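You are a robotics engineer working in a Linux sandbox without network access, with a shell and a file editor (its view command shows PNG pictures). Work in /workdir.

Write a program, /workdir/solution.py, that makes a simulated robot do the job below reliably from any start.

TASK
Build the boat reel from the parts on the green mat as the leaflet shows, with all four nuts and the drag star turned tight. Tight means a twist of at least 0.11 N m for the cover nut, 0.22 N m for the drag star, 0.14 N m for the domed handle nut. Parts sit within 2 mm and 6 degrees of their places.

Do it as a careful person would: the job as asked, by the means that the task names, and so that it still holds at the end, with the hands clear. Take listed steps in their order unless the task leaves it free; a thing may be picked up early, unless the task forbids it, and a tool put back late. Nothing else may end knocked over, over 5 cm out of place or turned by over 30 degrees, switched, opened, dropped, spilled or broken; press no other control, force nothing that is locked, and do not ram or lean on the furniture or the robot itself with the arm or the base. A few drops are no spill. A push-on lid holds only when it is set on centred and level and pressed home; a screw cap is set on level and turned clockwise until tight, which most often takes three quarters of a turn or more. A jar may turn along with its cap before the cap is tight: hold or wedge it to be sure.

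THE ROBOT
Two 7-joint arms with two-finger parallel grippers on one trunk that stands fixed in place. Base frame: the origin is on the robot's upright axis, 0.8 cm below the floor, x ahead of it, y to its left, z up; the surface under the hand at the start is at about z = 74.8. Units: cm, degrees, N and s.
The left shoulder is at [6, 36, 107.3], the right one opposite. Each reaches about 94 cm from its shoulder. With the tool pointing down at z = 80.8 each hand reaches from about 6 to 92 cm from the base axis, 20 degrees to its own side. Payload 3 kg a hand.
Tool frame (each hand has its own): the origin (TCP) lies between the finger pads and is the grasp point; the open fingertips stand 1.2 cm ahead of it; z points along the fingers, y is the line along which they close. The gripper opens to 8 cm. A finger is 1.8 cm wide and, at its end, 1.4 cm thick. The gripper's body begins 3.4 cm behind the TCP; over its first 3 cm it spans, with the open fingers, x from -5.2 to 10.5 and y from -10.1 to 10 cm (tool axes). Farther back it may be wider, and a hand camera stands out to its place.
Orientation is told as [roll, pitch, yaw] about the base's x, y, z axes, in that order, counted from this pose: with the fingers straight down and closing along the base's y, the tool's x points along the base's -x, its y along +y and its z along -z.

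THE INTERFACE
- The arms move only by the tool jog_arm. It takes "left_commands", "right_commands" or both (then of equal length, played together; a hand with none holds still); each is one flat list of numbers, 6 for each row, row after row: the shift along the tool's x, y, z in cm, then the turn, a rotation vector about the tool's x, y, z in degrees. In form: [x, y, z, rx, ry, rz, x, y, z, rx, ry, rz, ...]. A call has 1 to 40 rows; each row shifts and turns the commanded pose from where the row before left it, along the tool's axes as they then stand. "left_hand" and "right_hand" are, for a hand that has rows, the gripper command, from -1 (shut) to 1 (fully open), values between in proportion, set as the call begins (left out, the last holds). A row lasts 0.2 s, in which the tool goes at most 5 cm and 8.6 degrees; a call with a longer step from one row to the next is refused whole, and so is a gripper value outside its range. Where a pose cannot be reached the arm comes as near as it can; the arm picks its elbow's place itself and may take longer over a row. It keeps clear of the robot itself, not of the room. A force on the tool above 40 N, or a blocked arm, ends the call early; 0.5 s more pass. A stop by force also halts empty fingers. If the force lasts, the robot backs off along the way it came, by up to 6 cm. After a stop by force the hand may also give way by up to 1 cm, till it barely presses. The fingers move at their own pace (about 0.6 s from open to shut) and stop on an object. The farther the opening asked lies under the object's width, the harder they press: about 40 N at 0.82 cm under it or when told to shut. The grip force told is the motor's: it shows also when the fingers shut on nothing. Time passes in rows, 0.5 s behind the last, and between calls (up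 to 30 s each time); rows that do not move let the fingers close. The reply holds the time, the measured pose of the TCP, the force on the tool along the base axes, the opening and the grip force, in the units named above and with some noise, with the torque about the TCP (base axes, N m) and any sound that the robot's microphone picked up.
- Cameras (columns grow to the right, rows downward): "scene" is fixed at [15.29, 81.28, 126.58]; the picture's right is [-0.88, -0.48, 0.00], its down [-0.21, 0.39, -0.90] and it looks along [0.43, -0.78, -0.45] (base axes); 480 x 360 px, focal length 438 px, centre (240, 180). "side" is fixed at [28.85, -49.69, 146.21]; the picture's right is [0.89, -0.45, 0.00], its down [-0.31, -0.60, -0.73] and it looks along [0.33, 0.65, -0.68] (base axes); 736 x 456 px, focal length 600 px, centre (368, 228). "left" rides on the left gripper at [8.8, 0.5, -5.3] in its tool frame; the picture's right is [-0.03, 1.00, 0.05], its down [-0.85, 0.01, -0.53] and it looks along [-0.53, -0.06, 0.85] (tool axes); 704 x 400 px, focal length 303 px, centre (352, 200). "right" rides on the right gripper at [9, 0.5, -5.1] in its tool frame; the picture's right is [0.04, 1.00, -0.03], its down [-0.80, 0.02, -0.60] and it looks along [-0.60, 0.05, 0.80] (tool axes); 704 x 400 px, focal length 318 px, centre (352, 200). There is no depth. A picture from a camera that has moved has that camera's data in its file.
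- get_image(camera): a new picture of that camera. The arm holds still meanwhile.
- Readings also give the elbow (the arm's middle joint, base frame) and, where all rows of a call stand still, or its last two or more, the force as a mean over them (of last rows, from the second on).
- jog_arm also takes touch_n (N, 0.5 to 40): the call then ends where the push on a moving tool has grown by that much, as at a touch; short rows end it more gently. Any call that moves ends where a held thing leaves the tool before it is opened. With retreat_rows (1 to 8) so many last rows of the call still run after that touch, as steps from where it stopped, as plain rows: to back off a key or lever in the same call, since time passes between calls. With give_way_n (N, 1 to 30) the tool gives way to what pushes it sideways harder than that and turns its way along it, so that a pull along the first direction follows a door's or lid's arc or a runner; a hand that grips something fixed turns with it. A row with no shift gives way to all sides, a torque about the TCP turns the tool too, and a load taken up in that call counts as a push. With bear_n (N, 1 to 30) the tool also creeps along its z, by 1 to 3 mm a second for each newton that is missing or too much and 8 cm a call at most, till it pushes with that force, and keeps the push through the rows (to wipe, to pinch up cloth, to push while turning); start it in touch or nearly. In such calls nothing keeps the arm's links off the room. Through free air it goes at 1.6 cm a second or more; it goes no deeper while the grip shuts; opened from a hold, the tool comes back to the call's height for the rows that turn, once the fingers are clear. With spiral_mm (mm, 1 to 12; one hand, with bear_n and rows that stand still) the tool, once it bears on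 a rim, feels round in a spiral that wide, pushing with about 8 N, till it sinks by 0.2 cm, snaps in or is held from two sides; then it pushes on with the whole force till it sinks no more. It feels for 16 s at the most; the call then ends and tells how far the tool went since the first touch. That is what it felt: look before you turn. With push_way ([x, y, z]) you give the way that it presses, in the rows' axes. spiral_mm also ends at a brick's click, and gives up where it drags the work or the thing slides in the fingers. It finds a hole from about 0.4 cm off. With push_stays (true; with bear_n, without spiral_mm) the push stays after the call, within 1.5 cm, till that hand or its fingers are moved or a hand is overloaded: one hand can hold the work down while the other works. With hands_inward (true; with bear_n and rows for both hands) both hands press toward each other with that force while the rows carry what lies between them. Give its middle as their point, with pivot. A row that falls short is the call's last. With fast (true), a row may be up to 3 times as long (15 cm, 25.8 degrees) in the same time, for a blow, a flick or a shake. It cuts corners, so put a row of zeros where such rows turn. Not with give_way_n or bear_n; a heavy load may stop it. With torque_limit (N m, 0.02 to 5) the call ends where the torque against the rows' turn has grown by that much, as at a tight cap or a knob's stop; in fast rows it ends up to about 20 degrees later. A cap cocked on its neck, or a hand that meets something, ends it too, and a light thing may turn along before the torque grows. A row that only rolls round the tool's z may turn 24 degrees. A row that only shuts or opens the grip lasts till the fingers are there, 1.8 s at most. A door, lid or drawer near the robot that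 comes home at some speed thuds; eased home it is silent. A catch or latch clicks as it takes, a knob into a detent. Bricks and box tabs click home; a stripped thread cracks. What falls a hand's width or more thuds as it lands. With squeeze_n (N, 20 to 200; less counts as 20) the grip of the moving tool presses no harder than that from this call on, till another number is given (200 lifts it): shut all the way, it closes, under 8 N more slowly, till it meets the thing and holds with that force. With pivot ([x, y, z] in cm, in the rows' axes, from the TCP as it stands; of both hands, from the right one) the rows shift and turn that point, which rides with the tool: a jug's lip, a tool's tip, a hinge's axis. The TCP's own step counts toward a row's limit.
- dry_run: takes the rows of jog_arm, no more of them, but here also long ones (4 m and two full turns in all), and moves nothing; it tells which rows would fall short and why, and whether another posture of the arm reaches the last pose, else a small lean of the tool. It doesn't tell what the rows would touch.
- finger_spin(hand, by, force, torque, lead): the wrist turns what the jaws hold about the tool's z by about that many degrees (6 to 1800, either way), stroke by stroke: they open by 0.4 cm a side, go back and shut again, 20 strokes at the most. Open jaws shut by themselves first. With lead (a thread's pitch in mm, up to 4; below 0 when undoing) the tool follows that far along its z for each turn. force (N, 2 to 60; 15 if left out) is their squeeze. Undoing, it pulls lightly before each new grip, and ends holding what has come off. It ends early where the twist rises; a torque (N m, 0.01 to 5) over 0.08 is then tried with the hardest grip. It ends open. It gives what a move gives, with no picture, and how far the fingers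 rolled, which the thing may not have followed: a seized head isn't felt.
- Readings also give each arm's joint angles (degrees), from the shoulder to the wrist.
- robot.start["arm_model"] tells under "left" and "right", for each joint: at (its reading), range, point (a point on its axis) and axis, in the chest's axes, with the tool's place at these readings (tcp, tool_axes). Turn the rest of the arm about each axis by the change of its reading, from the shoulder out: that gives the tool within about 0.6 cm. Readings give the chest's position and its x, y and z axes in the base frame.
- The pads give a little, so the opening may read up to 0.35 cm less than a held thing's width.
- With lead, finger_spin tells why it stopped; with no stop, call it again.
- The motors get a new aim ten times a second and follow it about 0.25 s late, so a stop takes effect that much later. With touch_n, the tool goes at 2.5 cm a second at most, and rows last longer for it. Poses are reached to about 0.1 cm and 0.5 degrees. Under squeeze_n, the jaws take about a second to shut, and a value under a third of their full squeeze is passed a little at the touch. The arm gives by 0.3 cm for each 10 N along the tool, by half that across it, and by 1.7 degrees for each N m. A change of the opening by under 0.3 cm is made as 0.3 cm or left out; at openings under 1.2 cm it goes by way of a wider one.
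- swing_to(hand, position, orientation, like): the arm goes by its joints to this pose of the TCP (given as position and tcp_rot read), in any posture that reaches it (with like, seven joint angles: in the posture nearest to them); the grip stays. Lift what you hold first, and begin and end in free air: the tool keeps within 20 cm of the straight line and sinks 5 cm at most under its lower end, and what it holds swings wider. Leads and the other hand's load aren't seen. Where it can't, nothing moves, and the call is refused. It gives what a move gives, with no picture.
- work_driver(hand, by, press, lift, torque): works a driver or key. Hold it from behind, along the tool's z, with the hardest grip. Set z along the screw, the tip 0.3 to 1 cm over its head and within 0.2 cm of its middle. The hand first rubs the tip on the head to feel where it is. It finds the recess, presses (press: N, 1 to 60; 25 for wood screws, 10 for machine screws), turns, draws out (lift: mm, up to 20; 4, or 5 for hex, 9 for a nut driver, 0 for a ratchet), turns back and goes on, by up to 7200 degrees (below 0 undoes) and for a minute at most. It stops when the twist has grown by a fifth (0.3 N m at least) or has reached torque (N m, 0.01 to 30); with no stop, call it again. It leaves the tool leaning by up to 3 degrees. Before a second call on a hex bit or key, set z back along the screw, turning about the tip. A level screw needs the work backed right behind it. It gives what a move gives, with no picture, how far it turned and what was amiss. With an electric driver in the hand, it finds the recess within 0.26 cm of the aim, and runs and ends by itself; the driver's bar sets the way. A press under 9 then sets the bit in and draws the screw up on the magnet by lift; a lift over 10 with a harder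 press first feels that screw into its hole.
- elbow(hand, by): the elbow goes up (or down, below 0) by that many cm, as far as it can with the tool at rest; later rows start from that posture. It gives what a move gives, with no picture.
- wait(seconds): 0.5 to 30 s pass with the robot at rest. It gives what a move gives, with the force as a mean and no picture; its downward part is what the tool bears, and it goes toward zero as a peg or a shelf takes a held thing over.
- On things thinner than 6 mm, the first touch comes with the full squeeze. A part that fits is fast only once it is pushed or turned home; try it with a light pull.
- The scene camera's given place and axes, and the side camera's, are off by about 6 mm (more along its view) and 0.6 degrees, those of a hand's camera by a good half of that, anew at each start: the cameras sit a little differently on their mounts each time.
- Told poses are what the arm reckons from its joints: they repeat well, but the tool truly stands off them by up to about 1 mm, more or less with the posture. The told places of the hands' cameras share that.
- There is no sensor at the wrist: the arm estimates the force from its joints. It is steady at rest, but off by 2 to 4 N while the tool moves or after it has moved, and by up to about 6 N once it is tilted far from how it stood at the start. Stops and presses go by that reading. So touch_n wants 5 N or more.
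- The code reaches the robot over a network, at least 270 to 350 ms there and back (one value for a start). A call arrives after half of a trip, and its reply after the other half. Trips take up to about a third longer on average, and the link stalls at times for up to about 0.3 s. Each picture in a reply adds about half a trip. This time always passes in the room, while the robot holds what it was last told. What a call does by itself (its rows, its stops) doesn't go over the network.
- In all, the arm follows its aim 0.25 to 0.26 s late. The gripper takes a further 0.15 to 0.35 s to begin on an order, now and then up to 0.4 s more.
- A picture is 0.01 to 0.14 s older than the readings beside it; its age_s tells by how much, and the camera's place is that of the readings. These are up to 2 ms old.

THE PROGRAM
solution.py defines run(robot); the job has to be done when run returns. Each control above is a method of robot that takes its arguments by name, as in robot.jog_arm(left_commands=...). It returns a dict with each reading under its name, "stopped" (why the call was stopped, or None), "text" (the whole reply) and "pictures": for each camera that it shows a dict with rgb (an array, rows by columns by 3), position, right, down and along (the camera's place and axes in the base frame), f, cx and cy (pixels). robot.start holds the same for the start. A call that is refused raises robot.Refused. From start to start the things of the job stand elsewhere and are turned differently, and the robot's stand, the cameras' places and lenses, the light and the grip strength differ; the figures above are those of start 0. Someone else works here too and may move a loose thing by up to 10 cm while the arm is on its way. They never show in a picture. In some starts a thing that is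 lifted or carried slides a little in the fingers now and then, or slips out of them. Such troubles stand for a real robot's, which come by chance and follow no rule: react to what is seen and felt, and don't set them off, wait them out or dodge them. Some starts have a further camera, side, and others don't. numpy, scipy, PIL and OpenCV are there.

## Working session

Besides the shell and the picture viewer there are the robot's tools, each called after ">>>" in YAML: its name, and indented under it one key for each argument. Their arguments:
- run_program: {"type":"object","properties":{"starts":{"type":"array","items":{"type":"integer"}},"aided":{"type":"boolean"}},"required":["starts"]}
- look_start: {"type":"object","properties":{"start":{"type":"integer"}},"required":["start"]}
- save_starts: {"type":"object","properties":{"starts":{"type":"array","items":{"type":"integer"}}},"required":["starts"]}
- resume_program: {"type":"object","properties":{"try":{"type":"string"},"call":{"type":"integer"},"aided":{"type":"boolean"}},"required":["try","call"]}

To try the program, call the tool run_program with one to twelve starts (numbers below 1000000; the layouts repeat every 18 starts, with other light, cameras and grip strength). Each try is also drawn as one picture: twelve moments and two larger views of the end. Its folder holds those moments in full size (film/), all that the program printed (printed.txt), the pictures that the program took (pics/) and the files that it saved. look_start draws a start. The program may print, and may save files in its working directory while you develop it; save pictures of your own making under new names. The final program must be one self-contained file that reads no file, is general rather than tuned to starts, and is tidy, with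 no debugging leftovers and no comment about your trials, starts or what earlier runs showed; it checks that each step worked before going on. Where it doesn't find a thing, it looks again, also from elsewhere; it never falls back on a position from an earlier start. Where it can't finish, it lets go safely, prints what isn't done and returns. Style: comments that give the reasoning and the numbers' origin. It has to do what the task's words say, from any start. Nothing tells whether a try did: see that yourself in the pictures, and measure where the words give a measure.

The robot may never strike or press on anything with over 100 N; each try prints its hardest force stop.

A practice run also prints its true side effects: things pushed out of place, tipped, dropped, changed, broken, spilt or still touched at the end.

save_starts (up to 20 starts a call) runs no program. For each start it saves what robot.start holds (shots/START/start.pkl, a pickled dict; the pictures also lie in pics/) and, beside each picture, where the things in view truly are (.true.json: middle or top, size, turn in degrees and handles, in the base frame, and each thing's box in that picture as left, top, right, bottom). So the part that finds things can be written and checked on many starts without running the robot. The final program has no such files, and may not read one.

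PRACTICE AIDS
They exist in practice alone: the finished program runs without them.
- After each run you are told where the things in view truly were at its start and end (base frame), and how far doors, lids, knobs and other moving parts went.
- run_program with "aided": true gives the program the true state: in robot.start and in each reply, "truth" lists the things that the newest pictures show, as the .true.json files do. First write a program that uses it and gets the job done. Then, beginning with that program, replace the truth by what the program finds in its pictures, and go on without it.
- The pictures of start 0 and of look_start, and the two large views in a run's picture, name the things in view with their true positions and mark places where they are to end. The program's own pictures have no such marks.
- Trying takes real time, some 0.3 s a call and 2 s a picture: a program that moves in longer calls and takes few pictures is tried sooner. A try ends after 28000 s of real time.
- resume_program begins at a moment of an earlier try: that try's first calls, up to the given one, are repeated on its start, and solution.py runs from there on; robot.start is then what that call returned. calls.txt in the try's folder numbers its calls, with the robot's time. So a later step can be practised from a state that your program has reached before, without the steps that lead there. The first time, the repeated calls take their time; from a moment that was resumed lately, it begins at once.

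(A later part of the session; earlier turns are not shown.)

```bash
cd /workdir; sed -n 140,215p src/50_bench.py; sed -n 10,45p src/30_vision.py; cat src/90_run.py; ls -la --time-style=full-iso runs | tail -12
```

```text
            if max(score for score, _ in found) > 0.5:
                break
            arm.go(Pose((x, 18 * arm.side, level + 36), tool_axes(0, 20)), rest=1)
            self.wide_views.append(arm.look())
            found.append(find_frame(self.wide_views[-1], level))
        score, frame = max(found, key=lambda f: f[0])
        if score < 0.5:
            raise Failed('the frame was not found')
        self.frame = frame

    def overhead(self, arm, eyes, spot=None):
        """Tool poses, all turned alike, that put the camera at these places looking down, or as
        much nearer to the shoulder, or higher, as the reach and the things on the table demand.
        If a spot is given, it stays in view."""
        way, now = azimuth(eyes[0] - arm.shoulder), arm.posture(arm.aim)[2]
        rolls = sorted((-180, -135, -90, -45, 0, 45, 90), key=lambda roll: abs(roll - now) + roll % 180)
        shifts = [0 * UP] + [far * off for far in range(2, 24, 2) for off in (-heading(way), UP - heading(way) / 2)]
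        for shift, tilt, roll in itertools.product(shifts, (32, 22, 10), rolls):
            axes = tool_axes(way + arm.side * roll, tilt)
            poses = [Pose(eye + shift - axes @ arm.camera.mount.p, axes) for eye in eyes]
            if spot is not None and not all(arm.camera.would_show(pose, spot) for pose in poses):
                continue
            if (all(arm.spare(pose) > 1 and self.is_free(arm, pose, 2.0) for pose in poses)
                    and self.route(arm, poses[0])):
                return poses
        return []

    def calibrate(self, arm):
        """Takes pictures of the frame from five places, each with another opening of the fingers."""
        ahead = unit((self.frame.pose.p - arm.shoulder) * (1, 1, 0))
        axes = np.array([ahead, np.cross(UP, ahead), UP])
        eyes = self.frame.pose.p + np.array([(0, 0, 36), (-2, 10, 27), (4, 0, 26), (-2, -10, 27), (-5, 0, 24)]) @ axes
        views = []
        for pose, opening in zip(self.overhead(arm, eyes), (0.5, 2.0, 4.0, 6.0, 8.0)):
            self.travel(arm, pose)
            arm.grip(opening)
            views.append(arm.look())
        if not views:
            raise Failed(f'the {arm.name} camera cannot be brought over the frame')
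        self.frame = arm.frame = calibrated(arm.camera, views, self.frame)
        balance(arm.camera, views, arm.frame)
        self.first_views += views

    def look_down(self, eyes, spot=None):
        """Pictures from above these places, each taken by the arm whose shoulder is nearer."""
        views = []
        for arm in sorted(self.arms, key=lambda arm: arm is not self.active):
            for eye in eyes:
                if arm is min(self.arms, key=lambda arm: norm(eye - arm.shoulder)):
                    self.use(arm)
                    for pose in self.overhead(arm, [eye], spot):
                        self.travel(arm, pose)
                        views.append(arm.look())
        return views

    def look_beside(self, body):
        """If the hand will overhang a neighbour's place at this body, measures what stands there."""
        aside = self.frame.pose.R[:, 1] * np.sign(self.frame.local(body.middle)[1])
        spot = np.array([*body.middle[:2], self.level]) + 4 * aside
        if self.ground.beside(spot) < 1 or any(norm(spot - old) < 6 for old in self.ground.measured):
            return
        arm, views = min(self.arms, key=lambda arm: norm(spot - arm.shoulder)), []
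        self.use(arm)
        eye = spot + 36 * UP
        for pose in self.overhead(arm, [eye] + [eye + 4.5 * heading(way) for way in (45, 135, 225, 315)]):
            self.travel(arm, pose)
            if not views:
                arm.grip(1.5)  # thus the fingers hide least
            views.append(arm.look())
        if views:
            self.ground.measure(views, spot, [part.body for part in self.parts if part.body] + self.boards)

    def survey(self):
        """Pictures of the whole mat, from a ring of places round the frame."""
        self.use(self.active or self.arms[0])
        ring = [(10, 0), (10, 22), (-3, 22), (-16, 22), (-16, 0), (-16, -22), (-3, -22), (10, -22)]

def edge_field(image, blur, faint):
    """Edge directions as doubled angles; their length goes from 0 (plain) through 0.5 (faint) to 1."""
    image = np.log(cv2.GaussianBlur(image, (0, 0), blur) + 25)  # so an edge is as strong in dim light as in bright
    gx = cv2.Sobel(image, cv2.CV_32F, 1, 0, scale=1 / 8)
    gy = cv2.Sobel(image, cv2.CV_32F, 0, 1, scale=1 / 8)
    xx, yy, xy = (gx * gx).mean(2), (gy * gy).mean(2), (gx * gy).mean(2)
    return np.dstack([xx - yy, 2 * xy]) / (xx + yy + faint ** 2)[..., None]


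class Camera:
    """A hand camera. `correction` is how it truly sits against its told pose, `white` its
    colour cast and exposure."""

    def __init__(self, mount):
        self.told_mount, self.correction, self.white = mount, Pose(), np.zeros(3)

    @property
    def mount(self):
        return self.told_mount * self.correction

    def would_show(self, tool, point):
        """Whether, with the hand at that pose, the point is well inside the picture and clear of the fingers."""
        right, down, along = (tool * self.mount).inverse()(point)
        return abs(right) < 0.95 * along and -0.52 * along < down < (0.52 if abs(right) > 0.45 * along else 0.33) * along


# Middle and spread of log(R/G) and log(B/G) against the stand's grey, and of log(G) against the mat.
COLOURS = {'mat': [(-0.37, -0.27, -0.1), (0.07, 0.1, 0.35)], 'gold': [(0.26, -0.87, 0.3), (0.09, 0.27, 0.3)],
           'steel': [(0.03, -0.06, 0.55), (0.06, 0.07, 0.25)], 'dark': [(0.04, -0.05, -0.68), (0.06, 0.08, 0.25)],
           'red': [(0.63, -0.1, -0.2), (0.18, 0.08, 0.35)], 'blue': [(-0.28, 0.47, -0.38), (0.12, 0.13, 0.35)]}


def told_pose(picture):
    axes = np.array([picture['right'], picture['down'], picture['along']]).T
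    return Pose(picture['position'], Rotation.from_matrix(axes).as_matrix())
# ---------------------------------------------------------------- the job

AWKWARD = 16  # a plain move costs up to about 12


def set_aside(bench, part, worth=lambda move, spot: True):
    """Moves the part to a free place on the mat; False if that cannot be done or is not worth it."""
    for spot in free_spots(bench, part):
        move = plan(bench, part, spot)
        if move and worth(move, spot):
            take(bench, move)
            if part.kind.flat and move.body.pose.tilt > 90 and move.grip.tilt == 0:
                move = pass_over(bench, move)
            put_down(bench, move)
            return True
    return False


def clear_round(bench, part):
    """Sets aside the loose part that crowds this one most; False if there is none."""
    def room(other):
        return (norm((other.body.middle - part.body.middle)[:2])
                - part.kind.radius - other.kind.radius - other.kind.height)

    near = [other for other in bench.parts if other is not part and other.body and not other.done and room(other) < 2.5]
    return any(set_aside(bench, other) for other in sorted(near, key=room))


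def set_up(bench, part):
    """Finds the part if its place is not known, and stands it on its foot if it has fallen over."""
    if part.kind is PINION and part.searches and part.body is None:  # in its place it would not show
        feel_for(bench, part)
    # It may have to be freed and moved first, goes from its head by way of its side, and may topple again.
    for _ in range(7):
        if part.body is None:
            search_for(bench, part)
        off_its_place = norm((bench.frame.local(part.body.pose.p) - part.seat)[:2]) > 0.5
        if part.kind in bench.fallen and part.kind.falls and off_its_place and part.body is not part.inspected:
            inspect(bench, part, place_under(bench, part.body))
        if part.body is None:
            continue
        bench.look_beside(part.body)
        if part.body.shape is part.kind.shape:
            return
        if not (set_aside(bench, part) or clear_round(bench, part)):
            break
    part.out_of_reach()
    raise Failed('it cannot be set on its foot')


def make_room(bench, part):
    """Sets the part up, takes off what lies on it, and moves it if it stands where it will be hard to take."""
    set_up(bench, part)
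    if part.done:
        return
    upper = in_the_way(bench, part)
    if upper:
        set_aside(bench, upper)
    cost = cost_ahead(bench, part, part.body)

    def easier(move, spot):
        moved = Body(part.kind.shape, Pose(spot, bench.frame.pose.R @ about_z(move.yaw)), part.body.scale)
        return max(move.cost, cost_ahead(bench, part, moved)) + 4 < cost

    if cost > AWKWARD and not set_aside(bench, part, easier) and cost == np.inf:
        clear_round(bench, part)
        for _ in range(3):
            if set_aside(bench, part):
                break
            part.come_nearer()


def mount(bench, part):
    debug('checkpoint', bench, bench.parts.index(part))  #DBG
    make_room(bench, part)
    if part.done:  # it had slipped from the fingers right into its place
        return
    move = plan(bench, part)
    if move is None:
        part.out_of_reach()
        raise Failed('no hand can get at it')
    take(bench, move)
    (screw_on if part.thread else place)(bench, move)
    part.done = True


def note_loss(bench):
    """Forgets where the part of the move under way is."""
    part = bench.move.part
    if bench.move.gripped:
        bench.fallen.add(part.kind)
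    else:
        bench.misses.append(part.body.middle)
    part.last_seen, part.body = (part.body or bench.move.arm).pose.p, None


def tidy_up(bench):
    """After a step that failed: puts down what is held, and lifts the hand clear."""
    move = bench.move
    if move and move.arm.load:
        put_down(bench, move)
    elif move and move.arm is bench.active:
        move.arm.grip(max(move.arm.opening, move.grip.width + LEAVE))
        move.arm.shift(4 * UP, 1.0)
    bench.move = None


def persist(bench, step, *arguments, tries=6):
    """Tries a step several times."""
    for left in reversed(range(tries)):
        try:
            tidy_up(bench)
            step(bench, *arguments)
            bench.move = None
            return
        except (Failed, bench.robot.Refused, ValueError) as error:  # the last comes from a fit with nothing in view
            debug('FAILED', error if isinstance(error, Failed) else traceback.format_exc())  #DBG
            if isinstance(error, Lost):
                note_loss(bench)
            if isinstance(error, Hopeless) or not left:
                raise Failed(error) from error


def withdraw(bench):
    """Leaves the hands empty and clear of the work."""
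    arm = bench.active
    with contextlib.suppress(Failed):
        persist(bench, tidy_up, tries=2)
    if arm.load:  # no better place was found: lower it where it is
        arm.shift((bench.level - arm.pose.p[2]) * UP, 0.4, touch_n=TOUCH)
        let_go(bench.move)
    with contextlib.suppress(Failed):
        persist(bench, Bench.park, arm, tries=2)


def run(robot):
    bench = Bench(robot)
    debug('bench', bench)  #DBG
    try:
        persist(bench, Bench.locate_frame, tries=2)
        persist(bench, take_stock, tries=2)
        for part in bench.parts:  # while the frame is bare, the hand gets nearest to it
            if part.body:
                with contextlib.suppress(Failed):  # it is tried again when the part's turn comes
                    persist(bench, make_room, part, tries=3)
        for part in bench.parts:
            persist(bench, mount, part)
        print('The reel is built.')
    except Failed as error:
        print(f'Stopped: {error}. Not done:', ', '.join(part.kind.name for part in bench.parts if not part.done))
    if bench.active:
        withdraw(bench)
drwxr-xr-x   3 agent agent 4096 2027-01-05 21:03:29.895490132 +0000 048_start167
drwxr-xr-x   3 agent agent 4096 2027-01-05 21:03:29.863490131 +0000 048_start169
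drwxr-xr-x   3 agent agent 4096 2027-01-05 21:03:29.947490134 +0000 048_start170
drwxr-xr-x   6 agent agent 4096 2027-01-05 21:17:31.527520893 +0000 049_start167
drwxr-xr-x   6 agent agent 4096 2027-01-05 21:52:15.999597079 +0000 049_start185
drwxr-xr-x   5 agent agent 4096 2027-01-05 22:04:41.387624322 +0000 050_start167
drwxr-xr-x   6 agent agent 4096 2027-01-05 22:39:15.291700122 +0000 051_start167
drwxr-xr-x   4 agent agent 4096 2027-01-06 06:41:40.956758062 +0000 052_start171
drwxr-xr-x   4 agent agent 4096 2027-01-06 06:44:03.792763283 +0000 052_start172
drwxr-xr-x   4 agent agent 4096 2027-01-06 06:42:09.160759093 +0000 052_start173
drwxr-xr-x   4 agent agent 4096 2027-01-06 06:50:49.060778095 +0000 052_start174
drwxr-xr-x   6 agent agent 4096 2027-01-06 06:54:16.256785668 +0000 053_start171
```

```bash
cd /workdir; cp dev/solution_052.py solution.py; python3 -m py_compile solution.py; wc solution.py; awk 'length>120' solution.py; grep -n "debug\|traceback\|open(\|DBG" solution.py; ls runs/052_start172; for d in runs/042_* runs/048_* runs/049_* runs/052_*; do echo $d birth $(stat -c %w $d | cut -c12-19) calls $(stat -c %y $d/calls.txt | cut -c12-19) n=$(wc -l < $d/calls.txt) first $(find $d -type f -printf '%TT\n' | sort | head -1 | cut -c1-8); done; stat -c '%n %y' solution_clean.py src_v6/90_run.py; df -h /workdir | tail -1; ps aux --sort=-%cpu | head -4
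```

```text
  2578  16788 130254 solution.py
calls.txt
film
film.png
pics
printed.txt
solution.py
runs/042_start136 birth 21:02:26 calls 00:00:00 n=612 first 00:00:00
runs/042_start137 birth 21:02:26 calls 00:00:00 n=591 first 00:00:00
runs/042_start138 birth 21:02:26 calls 00:00:00 n=621 first 00:00:00
runs/042_start139 birth 21:02:26 calls 00:00:00 n=1207 first 00:00:00
runs/042_start140 birth 21:02:26 calls 00:00:00 n=648 first 00:00:00
runs/042_start141 birth 21:02:26 calls 00:00:00 n=714 first 00:00:00
runs/042_start142 birth 21:02:26 calls 00:00:00 n=629 first 00:00:00
runs/042_start148 birth 21:02:26 calls 00:00:00 n=595 first 00:00:00
runs/042_start149 birth 21:02:26 calls 00:00:00 n=664 first 00:00:00
runs/042_start150 birth 21:02:26 calls 00:00:00 n=674 first 00:00:00
runs/042_start152 birth 21:02:26 calls 00:00:00 n=538 first 00:00:00
runs/042_start153 birth 21:02:26 calls 00:00:00 n=634 first 00:00:00
runs/048_start154 birth 21:03:24 calls n= first
runs/048_start156 birth 21:03:24 calls n= first
runs/048_start157 birth 21:03:24 calls n= first
runs/048_start158 birth 21:03:24 calls n= first
runs/048_start161 birth 21:03:24 calls n= first
runs/048_start162 birth 21:03:24 calls n= first
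runs/048_start163 birth 21:03:24 calls n= first
runs/048_start164 birth 21:03:24 calls n= first
runs/048_start165 birth 21:03:24 calls n= first
runs/048_start167 birth 21:03:24 calls n= first
runs/048_start169 birth 21:03:24 calls n= first
runs/048_start170 birth 21:03:24 calls n= first
runs/049_start167 birth 21:06:59 calls 00:00:00 n=251 first 00:00:00
runs/049_start185 birth 21:06:58 calls 00:00:00 n=682 first 00:00:00
runs/052_start171 birth 05:53:59 calls 00:00:00 n=995 first 00:00:00
runs/052_start172 birth 05:54:18 calls 00:00:00 n=680 first 00:00:00
runs/052_start173 birth 05:54:18 calls 00:00:00 n=621 first 00:00:00
runs/052_start174 birth 05:54:13 calls 00:00:00 n=707 first 00:00:00
solution_clean.py 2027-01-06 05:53:24.239707867 +0000
src_v6/90_run.py 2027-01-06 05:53:24.246844637 +0000
/dev/vda        252G   12G   70G  15% /
USER       PID %CPU %MEM    VSZ   RSS TTY      STAT START   TIME COMMAND
agent    10547  6.0  0.0   5600  2812 ?        S    07:01   0:00 bash /dev/fd/3
root         1  0.2  0.3  64968 12816 ?        S<Ll Jan05   1:46 /process_api --firecracker-init --addr 0.0.0.0:2024 --max-ws-buffer-size 32768 --block-local-connections --log-vsock-port 5002 --control-vsock-port 5001 --listen-vsock-port 2024 --tcp-readiness-only --auth-required
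stat: cannot statx 'runs/048_start154/calls.txt': No such file or directory
bash: runs/048_start154/calls.txt: No such file or directory
stat: cannot statx 'runs/048_start156/calls.txt': No such file or directory
bash: runs/048_start156/calls.txt: No such file or directory
stat: cannot statx 'runs/048_start157/calls.txt': No such file or directory
bash: runs/048_start157/calls.txt: No such file or directory
stat: cannot statx 'runs/048_start158/calls.txt': No such file or directory
bash: runs/048_start158/calls.txt: No such file or directory
stat: cannot statx 'runs/048_start161/calls.txt': No such file or directory
bash: runs/048_start161/calls.txt: No such file or directory
stat: cannot statx 'runs/048_start162/calls.txt': No such file or directory
bash: runs/048_start162/calls.txt: No such file or directory
stat: cannot statx 'runs/048_start163/calls.txt': No such file or directory
bash: runs/048_start163/calls.txt: No such file or directory
stat: cannot statx 'runs/048_start164/calls.txt': No such file or directory
bash: runs/048_start164/calls.txt: No such file or directory
stat: cannot statx 'runs/048_start165/calls.txt': No such file or directory
bash: runs/048_start165/calls.txt: No such file or directory
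stat: cannot statx 'runs/048_start167/calls.txt': No such file or directory
bash: runs/048_start167/calls.txt: No such file or directory
stat: cannot statx 'runs/048_start169/calls.txt': No such file or directory
bash: runs/048_start169/calls.txt: No such file or directory
stat: cannot statx 'runs/048_start170/calls.txt': No such file or directory
bash: runs/048_start170/calls.txt: No such file or directory
```

```bash
cd /workdir; cmp solution.py runs/052_start172/solution.py && echo same_as_052; ls runs | tail -3; for d in runs/052_*; do stat -c '%n %w' $d/film.png; done
```

```text
same_as_052
052_start173
052_start174
053_start171
runs/052_start171/film.png 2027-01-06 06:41:40.848758058 +0000
runs/052_start172/film.png 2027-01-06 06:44:03.728763280 +0000
runs/052_start173/film.png 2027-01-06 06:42:09.024759088 +0000
runs/052_start174/film.png 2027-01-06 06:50:48.944778091 +0000
```

```bash
cd /workdir; printf 'def run(robot):\n    print("nothing to do")\n' > solution.py
```

```text
(no output)
```

>>> resume_program:
  try: "053_start171"
  call: 1
  aided: true

```text
start 171: the program ran to its end; ended at 1 s after 0 calls; force stops 0; side effects: none; picture: runs/054_start171/film.png
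truly, at the start (base frame, cm): red sealed bearing middle [53.7, -19.4, 73.6], turned -145.0 degrees; boat reel spool middle [67.7, -29.2, 76.7], turned -95.0 degrees; gear bridge middle [50.0, 17.7, 76.6], turned -178.0 degrees; pinion gear middle [50.7, -8.5, 73.8], turned -89.0 degrees; dark ratchet wheel middle [68.2, -37.8, 75.2], turned -109.0 degrees; brass drive gear middle [46.8, 8.7, 73.6], turned -12.0 degrees; carbon drag disc middle [60.9, -37.2, 75.1], turned 90.0 degrees; pressure plate middle [56.9, -6.7, 74.0], turned 153.0 degrees; gear cover middle [73.8, 5.5, 74.9], turned -104.0 degrees; white spacer sleeve middle [72.1, -11.6, 73.9], turned 173.0 degrees; twin grip handle middle [77.0, -15.2, 74.5], turned -75.0 degrees; cover nut middle [45.7, -23.9, 73.7], turned 177.0 degrees; cover nut middle [42.0, -10.2, 73.7], turned 112.0 degrees; cover nut middle [40.9, -13.3, 73.7], turned -52.0 degrees; drag star middle [47.8, -37.6, 73.6], turned 143.0 degrees; domed handle nut middle [45.8, -19.0, 73.8], turned 26.0 degrees
truly, at the end (base frame, cm): red sealed bearing middle [53.7, -19.4, 73.6], turned -145.0 degrees; boat reel spool middle [67.7, -29.2, 76.7], turned -95.0 degrees; gear bridge middle [50.0, 17.7, 76.6], turned -178.0 degrees; pinion gear middle [50.7, -8.5, 73.8], turned -89.0 degrees; dark ratchet wheel middle [68.2, -37.8, 75.2], turned -109.0 degrees; brass drive gear middle [46.8, 8.7, 73.6], turned -12.0 degrees; carbon drag disc middle [60.9, -37.2, 75.1], turned 90.0 degrees; pressure plate middle [56.9, -6.7, 74.0], turned 153.0 degrees; gear cover middle [73.8, 5.5, 74.9], turned -104.0 degrees; white spacer sleeve middle [72.1, -11.6, 73.9], turned 173.0 degrees; twin grip handle middle [77.0, -15.2, 74.5], turned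 -75.0 degrees; cover nut middle [45.7, -23.9, 73.7], turned 177.0 degrees; cover nut middle [42.0, -10.2, 73.7], turned 112.0 degrees; cover nut middle [40.9, -13.3, 73.7], turned -52.0 degrees; drag star middle [47.8, -37.6, 73.6], turned 143.0 degrees; domed handle nut middle [45.8, -19.0, 73.8], turned 26.0 degrees
nothing to do
```

```bash
cd /workdir; cp dev/solution_052.py solution.py
```

```text
(no output)
```

```bash
cd /workdir; printf 'def run(robot):\n    print("nothing to do")\n' > solution.py
```

```text
(no output)
```

>>> run_program:
  starts: [171]
  aided: true

```text
start 171: the program ran to its end; ended at 0 s after 0 calls; force stops 0; side effects: none; picture: runs/055_start171/film.png
truly, at the start (base frame, cm): red sealed bearing middle [53.7, -19.4, 73.6], turned -145.0 degrees; boat reel spool middle [67.7, -29.2, 76.7], turned -95.0 degrees; gear bridge middle [50.0, 17.7, 76.6], turned -178.0 degrees; pinion gear middle [50.7, -8.5, 73.8], turned -89.0 degrees; dark ratchet wheel middle [68.2, -37.8, 75.2], turned -109.0 degrees; brass drive gear middle [46.8, 8.7, 73.6], turned -12.0 degrees; carbon drag disc middle [60.9, -37.2, 75.1], turned 90.0 degrees; pressure plate middle [56.9, -6.7, 74.0], turned 153.0 degrees; gear cover middle [73.8, 5.5, 74.9], turned -104.0 degrees; white spacer sleeve middle [72.1, -11.6, 73.9], turned 173.0 degrees; twin grip handle middle [77.0, -15.2, 74.5], turned -75.0 degrees; cover nut middle [45.7, -23.9, 73.7], turned 177.0 degrees; cover nut middle [42.0, -10.2, 73.7], turned 112.0 degrees; cover nut middle [40.9, -13.3, 73.7], turned -52.0 degrees; drag star middle [47.8, -37.6, 73.6], turned 143.0 degrees; domed handle nut middle [45.8, -19.0, 73.8], turned 26.0 degrees
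truly, at the end (base frame, cm): red sealed bearing middle [53.7, -19.4, 73.6], turned -145.0 degrees; boat reel spool middle [67.7, -29.2, 76.7], turned -95.0 degrees; gear bridge middle [50.0, 17.7, 76.6], turned -178.0 degrees; pinion gear middle [50.7, -8.5, 73.8], turned -89.0 degrees; dark ratchet wheel middle [68.2, -37.8, 75.2], turned -109.0 degrees; brass drive gear middle [46.8, 8.7, 73.6], turned -12.0 degrees; carbon drag disc middle [60.9, -37.2, 75.1], turned 90.0 degrees; pressure plate middle [56.9, -6.7, 74.0], turned 153.0 degrees; gear cover middle [73.8, 5.5, 74.9], turned -104.0 degrees; white spacer sleeve middle [72.1, -11.6, 73.9], turned 173.0 degrees; twin grip handle middle [77.0, -15.2, 74.5], turned -75.0 degrees; cover nut middle [45.7, -23.9, 73.7], turned 177.0 degrees; cover nut middle [42.0, -10.2, 73.7], turned 112.0 degrees; cover nut middle [40.9, -13.3, 73.7], turned -52.0 degrees; drag star middle [47.8, -37.6, 73.6], turned 143.0 degrees; domed handle nut middle [45.8, -19.0, 73.8], turned 26.0 degrees
nothing to do
```

```bash
cd /workdir; cp dev/solution_052.py solution.py
```

```text
(no output)
```

>>> run_program:
  starts: [175,176,177]

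```text
start 175: the program ran to its end; ended at 1897 s after 654 calls; force stops 0; side effects: none; picture: runs/056_start175/film.png
truly, at the start (base frame, cm): red sealed bearing middle [48.8, 17.7, 75.5], turned 93.0 degrees; boat reel spool middle [84.3, 0.2, 78.8], turned -73.0 degrees; gear bridge middle [56.7, 26.4, 78.6], turned 101.0 degrees; pinion gear middle [64.0, 0.7, 75.7], turned -83.0 degrees; dark ratchet wheel middle [88.3, -8.0, 77.1], turned -73.0 degrees; brass drive gear middle [54.6, 1.9, 75.5], turned 135.0 degrees; carbon drag disc middle [80.8, -10.4, 77.0], turned -73.0 degrees; pressure plate middle [91.7, -17.0, 75.4], turned 27.0 degrees; gear cover middle [71.0, 34.4, 76.8], turned -39.0 degrees; white spacer sleeve middle [68.8, 1.5, 75.8], turned 19.0 degrees; twin grip handle middle [79.1, 22.7, 76.5], turned 168.0 degrees; cover nut middle [68.1, -21.1, 75.6], turned 100.0 degrees; cover nut middle [60.4, 14.1, 75.6], turned 147.0 degrees; cover nut middle [69.3, -1.9, 75.6], turned -51.0 degrees; drag star middle [61.7, 7.5, 75.5], turned 134.0 degrees; domed handle nut middle [64.1, -16.1, 75.7], turned -3.0 degrees
truly, at the end (base frame, cm): red sealed bearing middle [74.3, 11.9, 77.8], turned -116.0 degrees; boat reel spool middle [74.3, 11.9, 81.1], turned 4.0 degrees; gear bridge middle [74.2, 11.9, 86.2], turned -76.0 degrees; pinion gear middle [74.3, 11.9, 83.8], turned 48.0 degrees; dark ratchet wheel middle [71.7, 11.2, 83.2], turned -111.0 degrees; brass drive gear middle [71.7, 11.2, 83.9], turned -178.0 degrees; carbon drag disc middle [71.8, 11.2, 84.5], turned -71.0 degrees; pressure plate middle [71.7, 11.2, 85.0], turned -176.0 degrees; gear cover middle [74.3, 11.9, 84.9], turned -76.0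 degrees; white spacer sleeve middle [71.7, 11.2, 86.3], turned -19.0 degrees; twin grip handle middle [71.7, 11.2, 89.9], turned 104.0 degrees; cover nut middle [73.5, 7.7, 86.2], turned 132.0 degrees; cover nut middle [71.6, 15.2, 86.2], turned 74.0 degrees; cover nut middle [78.4, 13.0, 86.2], turned -127.0 degrees; drag star middle [71.5, 11.3, 87.7], turned 155.0 degrees; domed handle nut middle [71.7, 11.2, 89.8], turned 81.0 degrees
The reel is built.

start 176: the program ran to its end; ended at 1766 s after 637 calls; force stops 0; side effects: none; picture: runs/056_start176/film.png
truly, at the start (base frame, cm): red sealed bearing middle [67.5, 11.4, 75.0], turned 107.0 degrees; boat reel spool middle [67.6, -4.6, 78.2], turned -60.0 degrees; gear bridge middle [39.9, 31.7, 78.1], turned 146.0 degrees; pinion gear middle [72.3, 12.1, 75.3], turned 21.0 degrees; dark ratchet wheel middle [73.1, -11.7, 76.6], turned -60.0 degrees; brass drive gear middle [52.8, 15.6, 75.0], turned 145.0 degrees; carbon drag disc middle [66.4, -15.5, 76.6], turned -60.0 degrees; pressure plate middle [74.9, 6.8, 75.0], turned -61.0 degrees; gear cover middle [62.2, 25.3, 76.4], turned 89.0 degrees; white spacer sleeve middle [62.6, 14.8, 75.3], turned -53.0 degrees; twin grip handle middle [47.1, 5.1, 76.0], turned 41.0 degrees; cover nut middle [44.6, -22.1, 75.1], turned -73.0 degrees; cover nut middle [45.0, -3.8, 75.1], turned 12.0 degrees; cover nut middle [50.8, -1.1, 75.1], turned -23.0 degrees; drag star middle [48.5, -10.6, 75.0], turned -136.0 degrees; domed handle nut middle [40.6, -12.7, 75.2], turned -127.0 degrees
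truly, at the end (base frame, cm): red sealed bearing middle [59.5, 5.6, 77.3], turned 113.0 degrees; boat reel spool middle [59.5, 5.6, 80.6], turned 70.0 degrees; gear bridge middle [59.4, 5.6, 85.5], turned -82.0 degrees; pinion gear middle [59.5, 5.6, 83.1], turned 2.0 degrees; dark ratchet wheel middle [56.9, 5.2, 82.6], turned 25.0 degrees; brass drive gear middle [56.9, 5.3, 83.3], turned 155.0 degrees; carbon drag disc middle [56.9, 5.3, 83.9], turned -56.0 degrees; pressure plate middle [56.9, 5.3, 84.4], turned 169.0 degrees; gear cover middle [59.5, 5.6, 84.2], turned -82.0 degrees; white spacer sleeve middle [56.9, 5.3, 85.6], turned 168.0 degrees; twin grip handle middle [56.9, 5.2, 89.2], turned -82.0 degrees; cover nut middle [63.6, 6.1, 85.5], turned -159.0 degrees; cover nut middle [58.2, 1.6, 85.5], turned -84.0 degrees; cover nut middle [57.2, 9.0, 85.5], turned -24.0 degrees; drag star middle [56.9, 5.0, 87.0], turned -85.0 degrees; domed handle nut middle [56.9, 5.2, 89.0], turned 25.0 degrees
The reel is built.

start 177: the program ran to its end; ended at 2189 s after 748 calls; force stops 0; side effects: none; picture: runs/056_start177/film.png
truly, at the start (base frame, cm): red sealed bearing middle [61.8, -15.6, 75.2], turned 66.0 degrees; boat reel spool middle [85.6, -17.5, 78.4], turned -81.0 degrees; gear bridge middle [53.2, 20.3, 78.2], turned -177.0 degrees; pinion gear middle [65.6, 22.6, 75.5], turned -93.0 degrees; dark ratchet wheel middle [88.2, -26.0, 76.8], turned 104.0 degrees; brass drive gear middle [69.2, -0.3, 75.2], turned -93.0 degrees; carbon drag disc middle [80.8, -27.0, 76.7], turned 118.0 degrees; pressure plate middle [67.0, -14.4, 75.2], turned -92.0 degrees; gear cover middle [76.0, 26.1, 76.5], turned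 -4.0 degrees; white spacer sleeve middle [73.1, 12.8, 75.6], turned 163.0 degrees; twin grip handle middle [62.8, -3.1, 76.2], turned 70.0 degrees; cover nut middle [55.1, -3.0, 75.3], turned 153.0 degrees; cover nut middle [70.1, -19.6, 75.3], turned 105.0 degrees; cover nut middle [59.8, -21.3, 75.3], turned -93.0 degrees; drag star middle [64.0, 13.0, 75.2], turned -111.0 degrees; domed handle nut middle [70.5, -6.7, 75.4], turned -101.0 degrees
truly, at the end (base frame, cm): red sealed bearing middle [77.8, -2.0, 77.5], turned 67.0 degrees; boat reel spool middle [77.8, -2.0, 80.6], turned -134.0 degrees; gear bridge middle [77.8, -2.0, 85.5], turned -76.0 degrees; pinion gear middle [77.8, -2.0, 83.2], turned 160.0 degrees; dark ratchet wheel middle [75.4, -2.6, 82.7], turned 94.0 degrees; brass drive gear middle [75.4, -2.6, 83.3], turned 154.0 degrees; carbon drag disc middle [75.3, -2.6, 83.9], turned -100.0 degrees; pressure plate middle [75.4, -2.6, 84.4], turned 35.0 degrees; gear cover middle [77.8, -2.0, 84.3], turned -76.0 degrees; white spacer sleeve middle [75.3, -2.6, 85.6], turned 50.0 degrees; twin grip handle middle [75.3, -2.6, 89.1], turned 104.0 degrees; cover nut middle [77.0, -6.0, 85.5], turned 35.0 degrees; cover nut middle [81.7, -1.0, 85.5], turned 4.0 degrees; cover nut middle [75.2, 1.1, 85.5], turned -4.0 degrees; drag star middle [75.5, -2.4, 87.0], turned 43.0 degrees; domed handle nut middle [75.4, -2.6, 88.9], turned 54.0 degrees
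The reel is built.
```

```bash
cd /workdir; cmp solution.py runs/052_start172/solution.py && echo same_as_052; for d in runs/056_*; do echo $d $(wc -l < $d/calls.txt); cat $d/printed.txt; done
```

```text
same_as_052
runs/056_start175 654
The reel is built.
runs/056_start176 637
The reel is built.
runs/056_start177 748
The reel is built.
```

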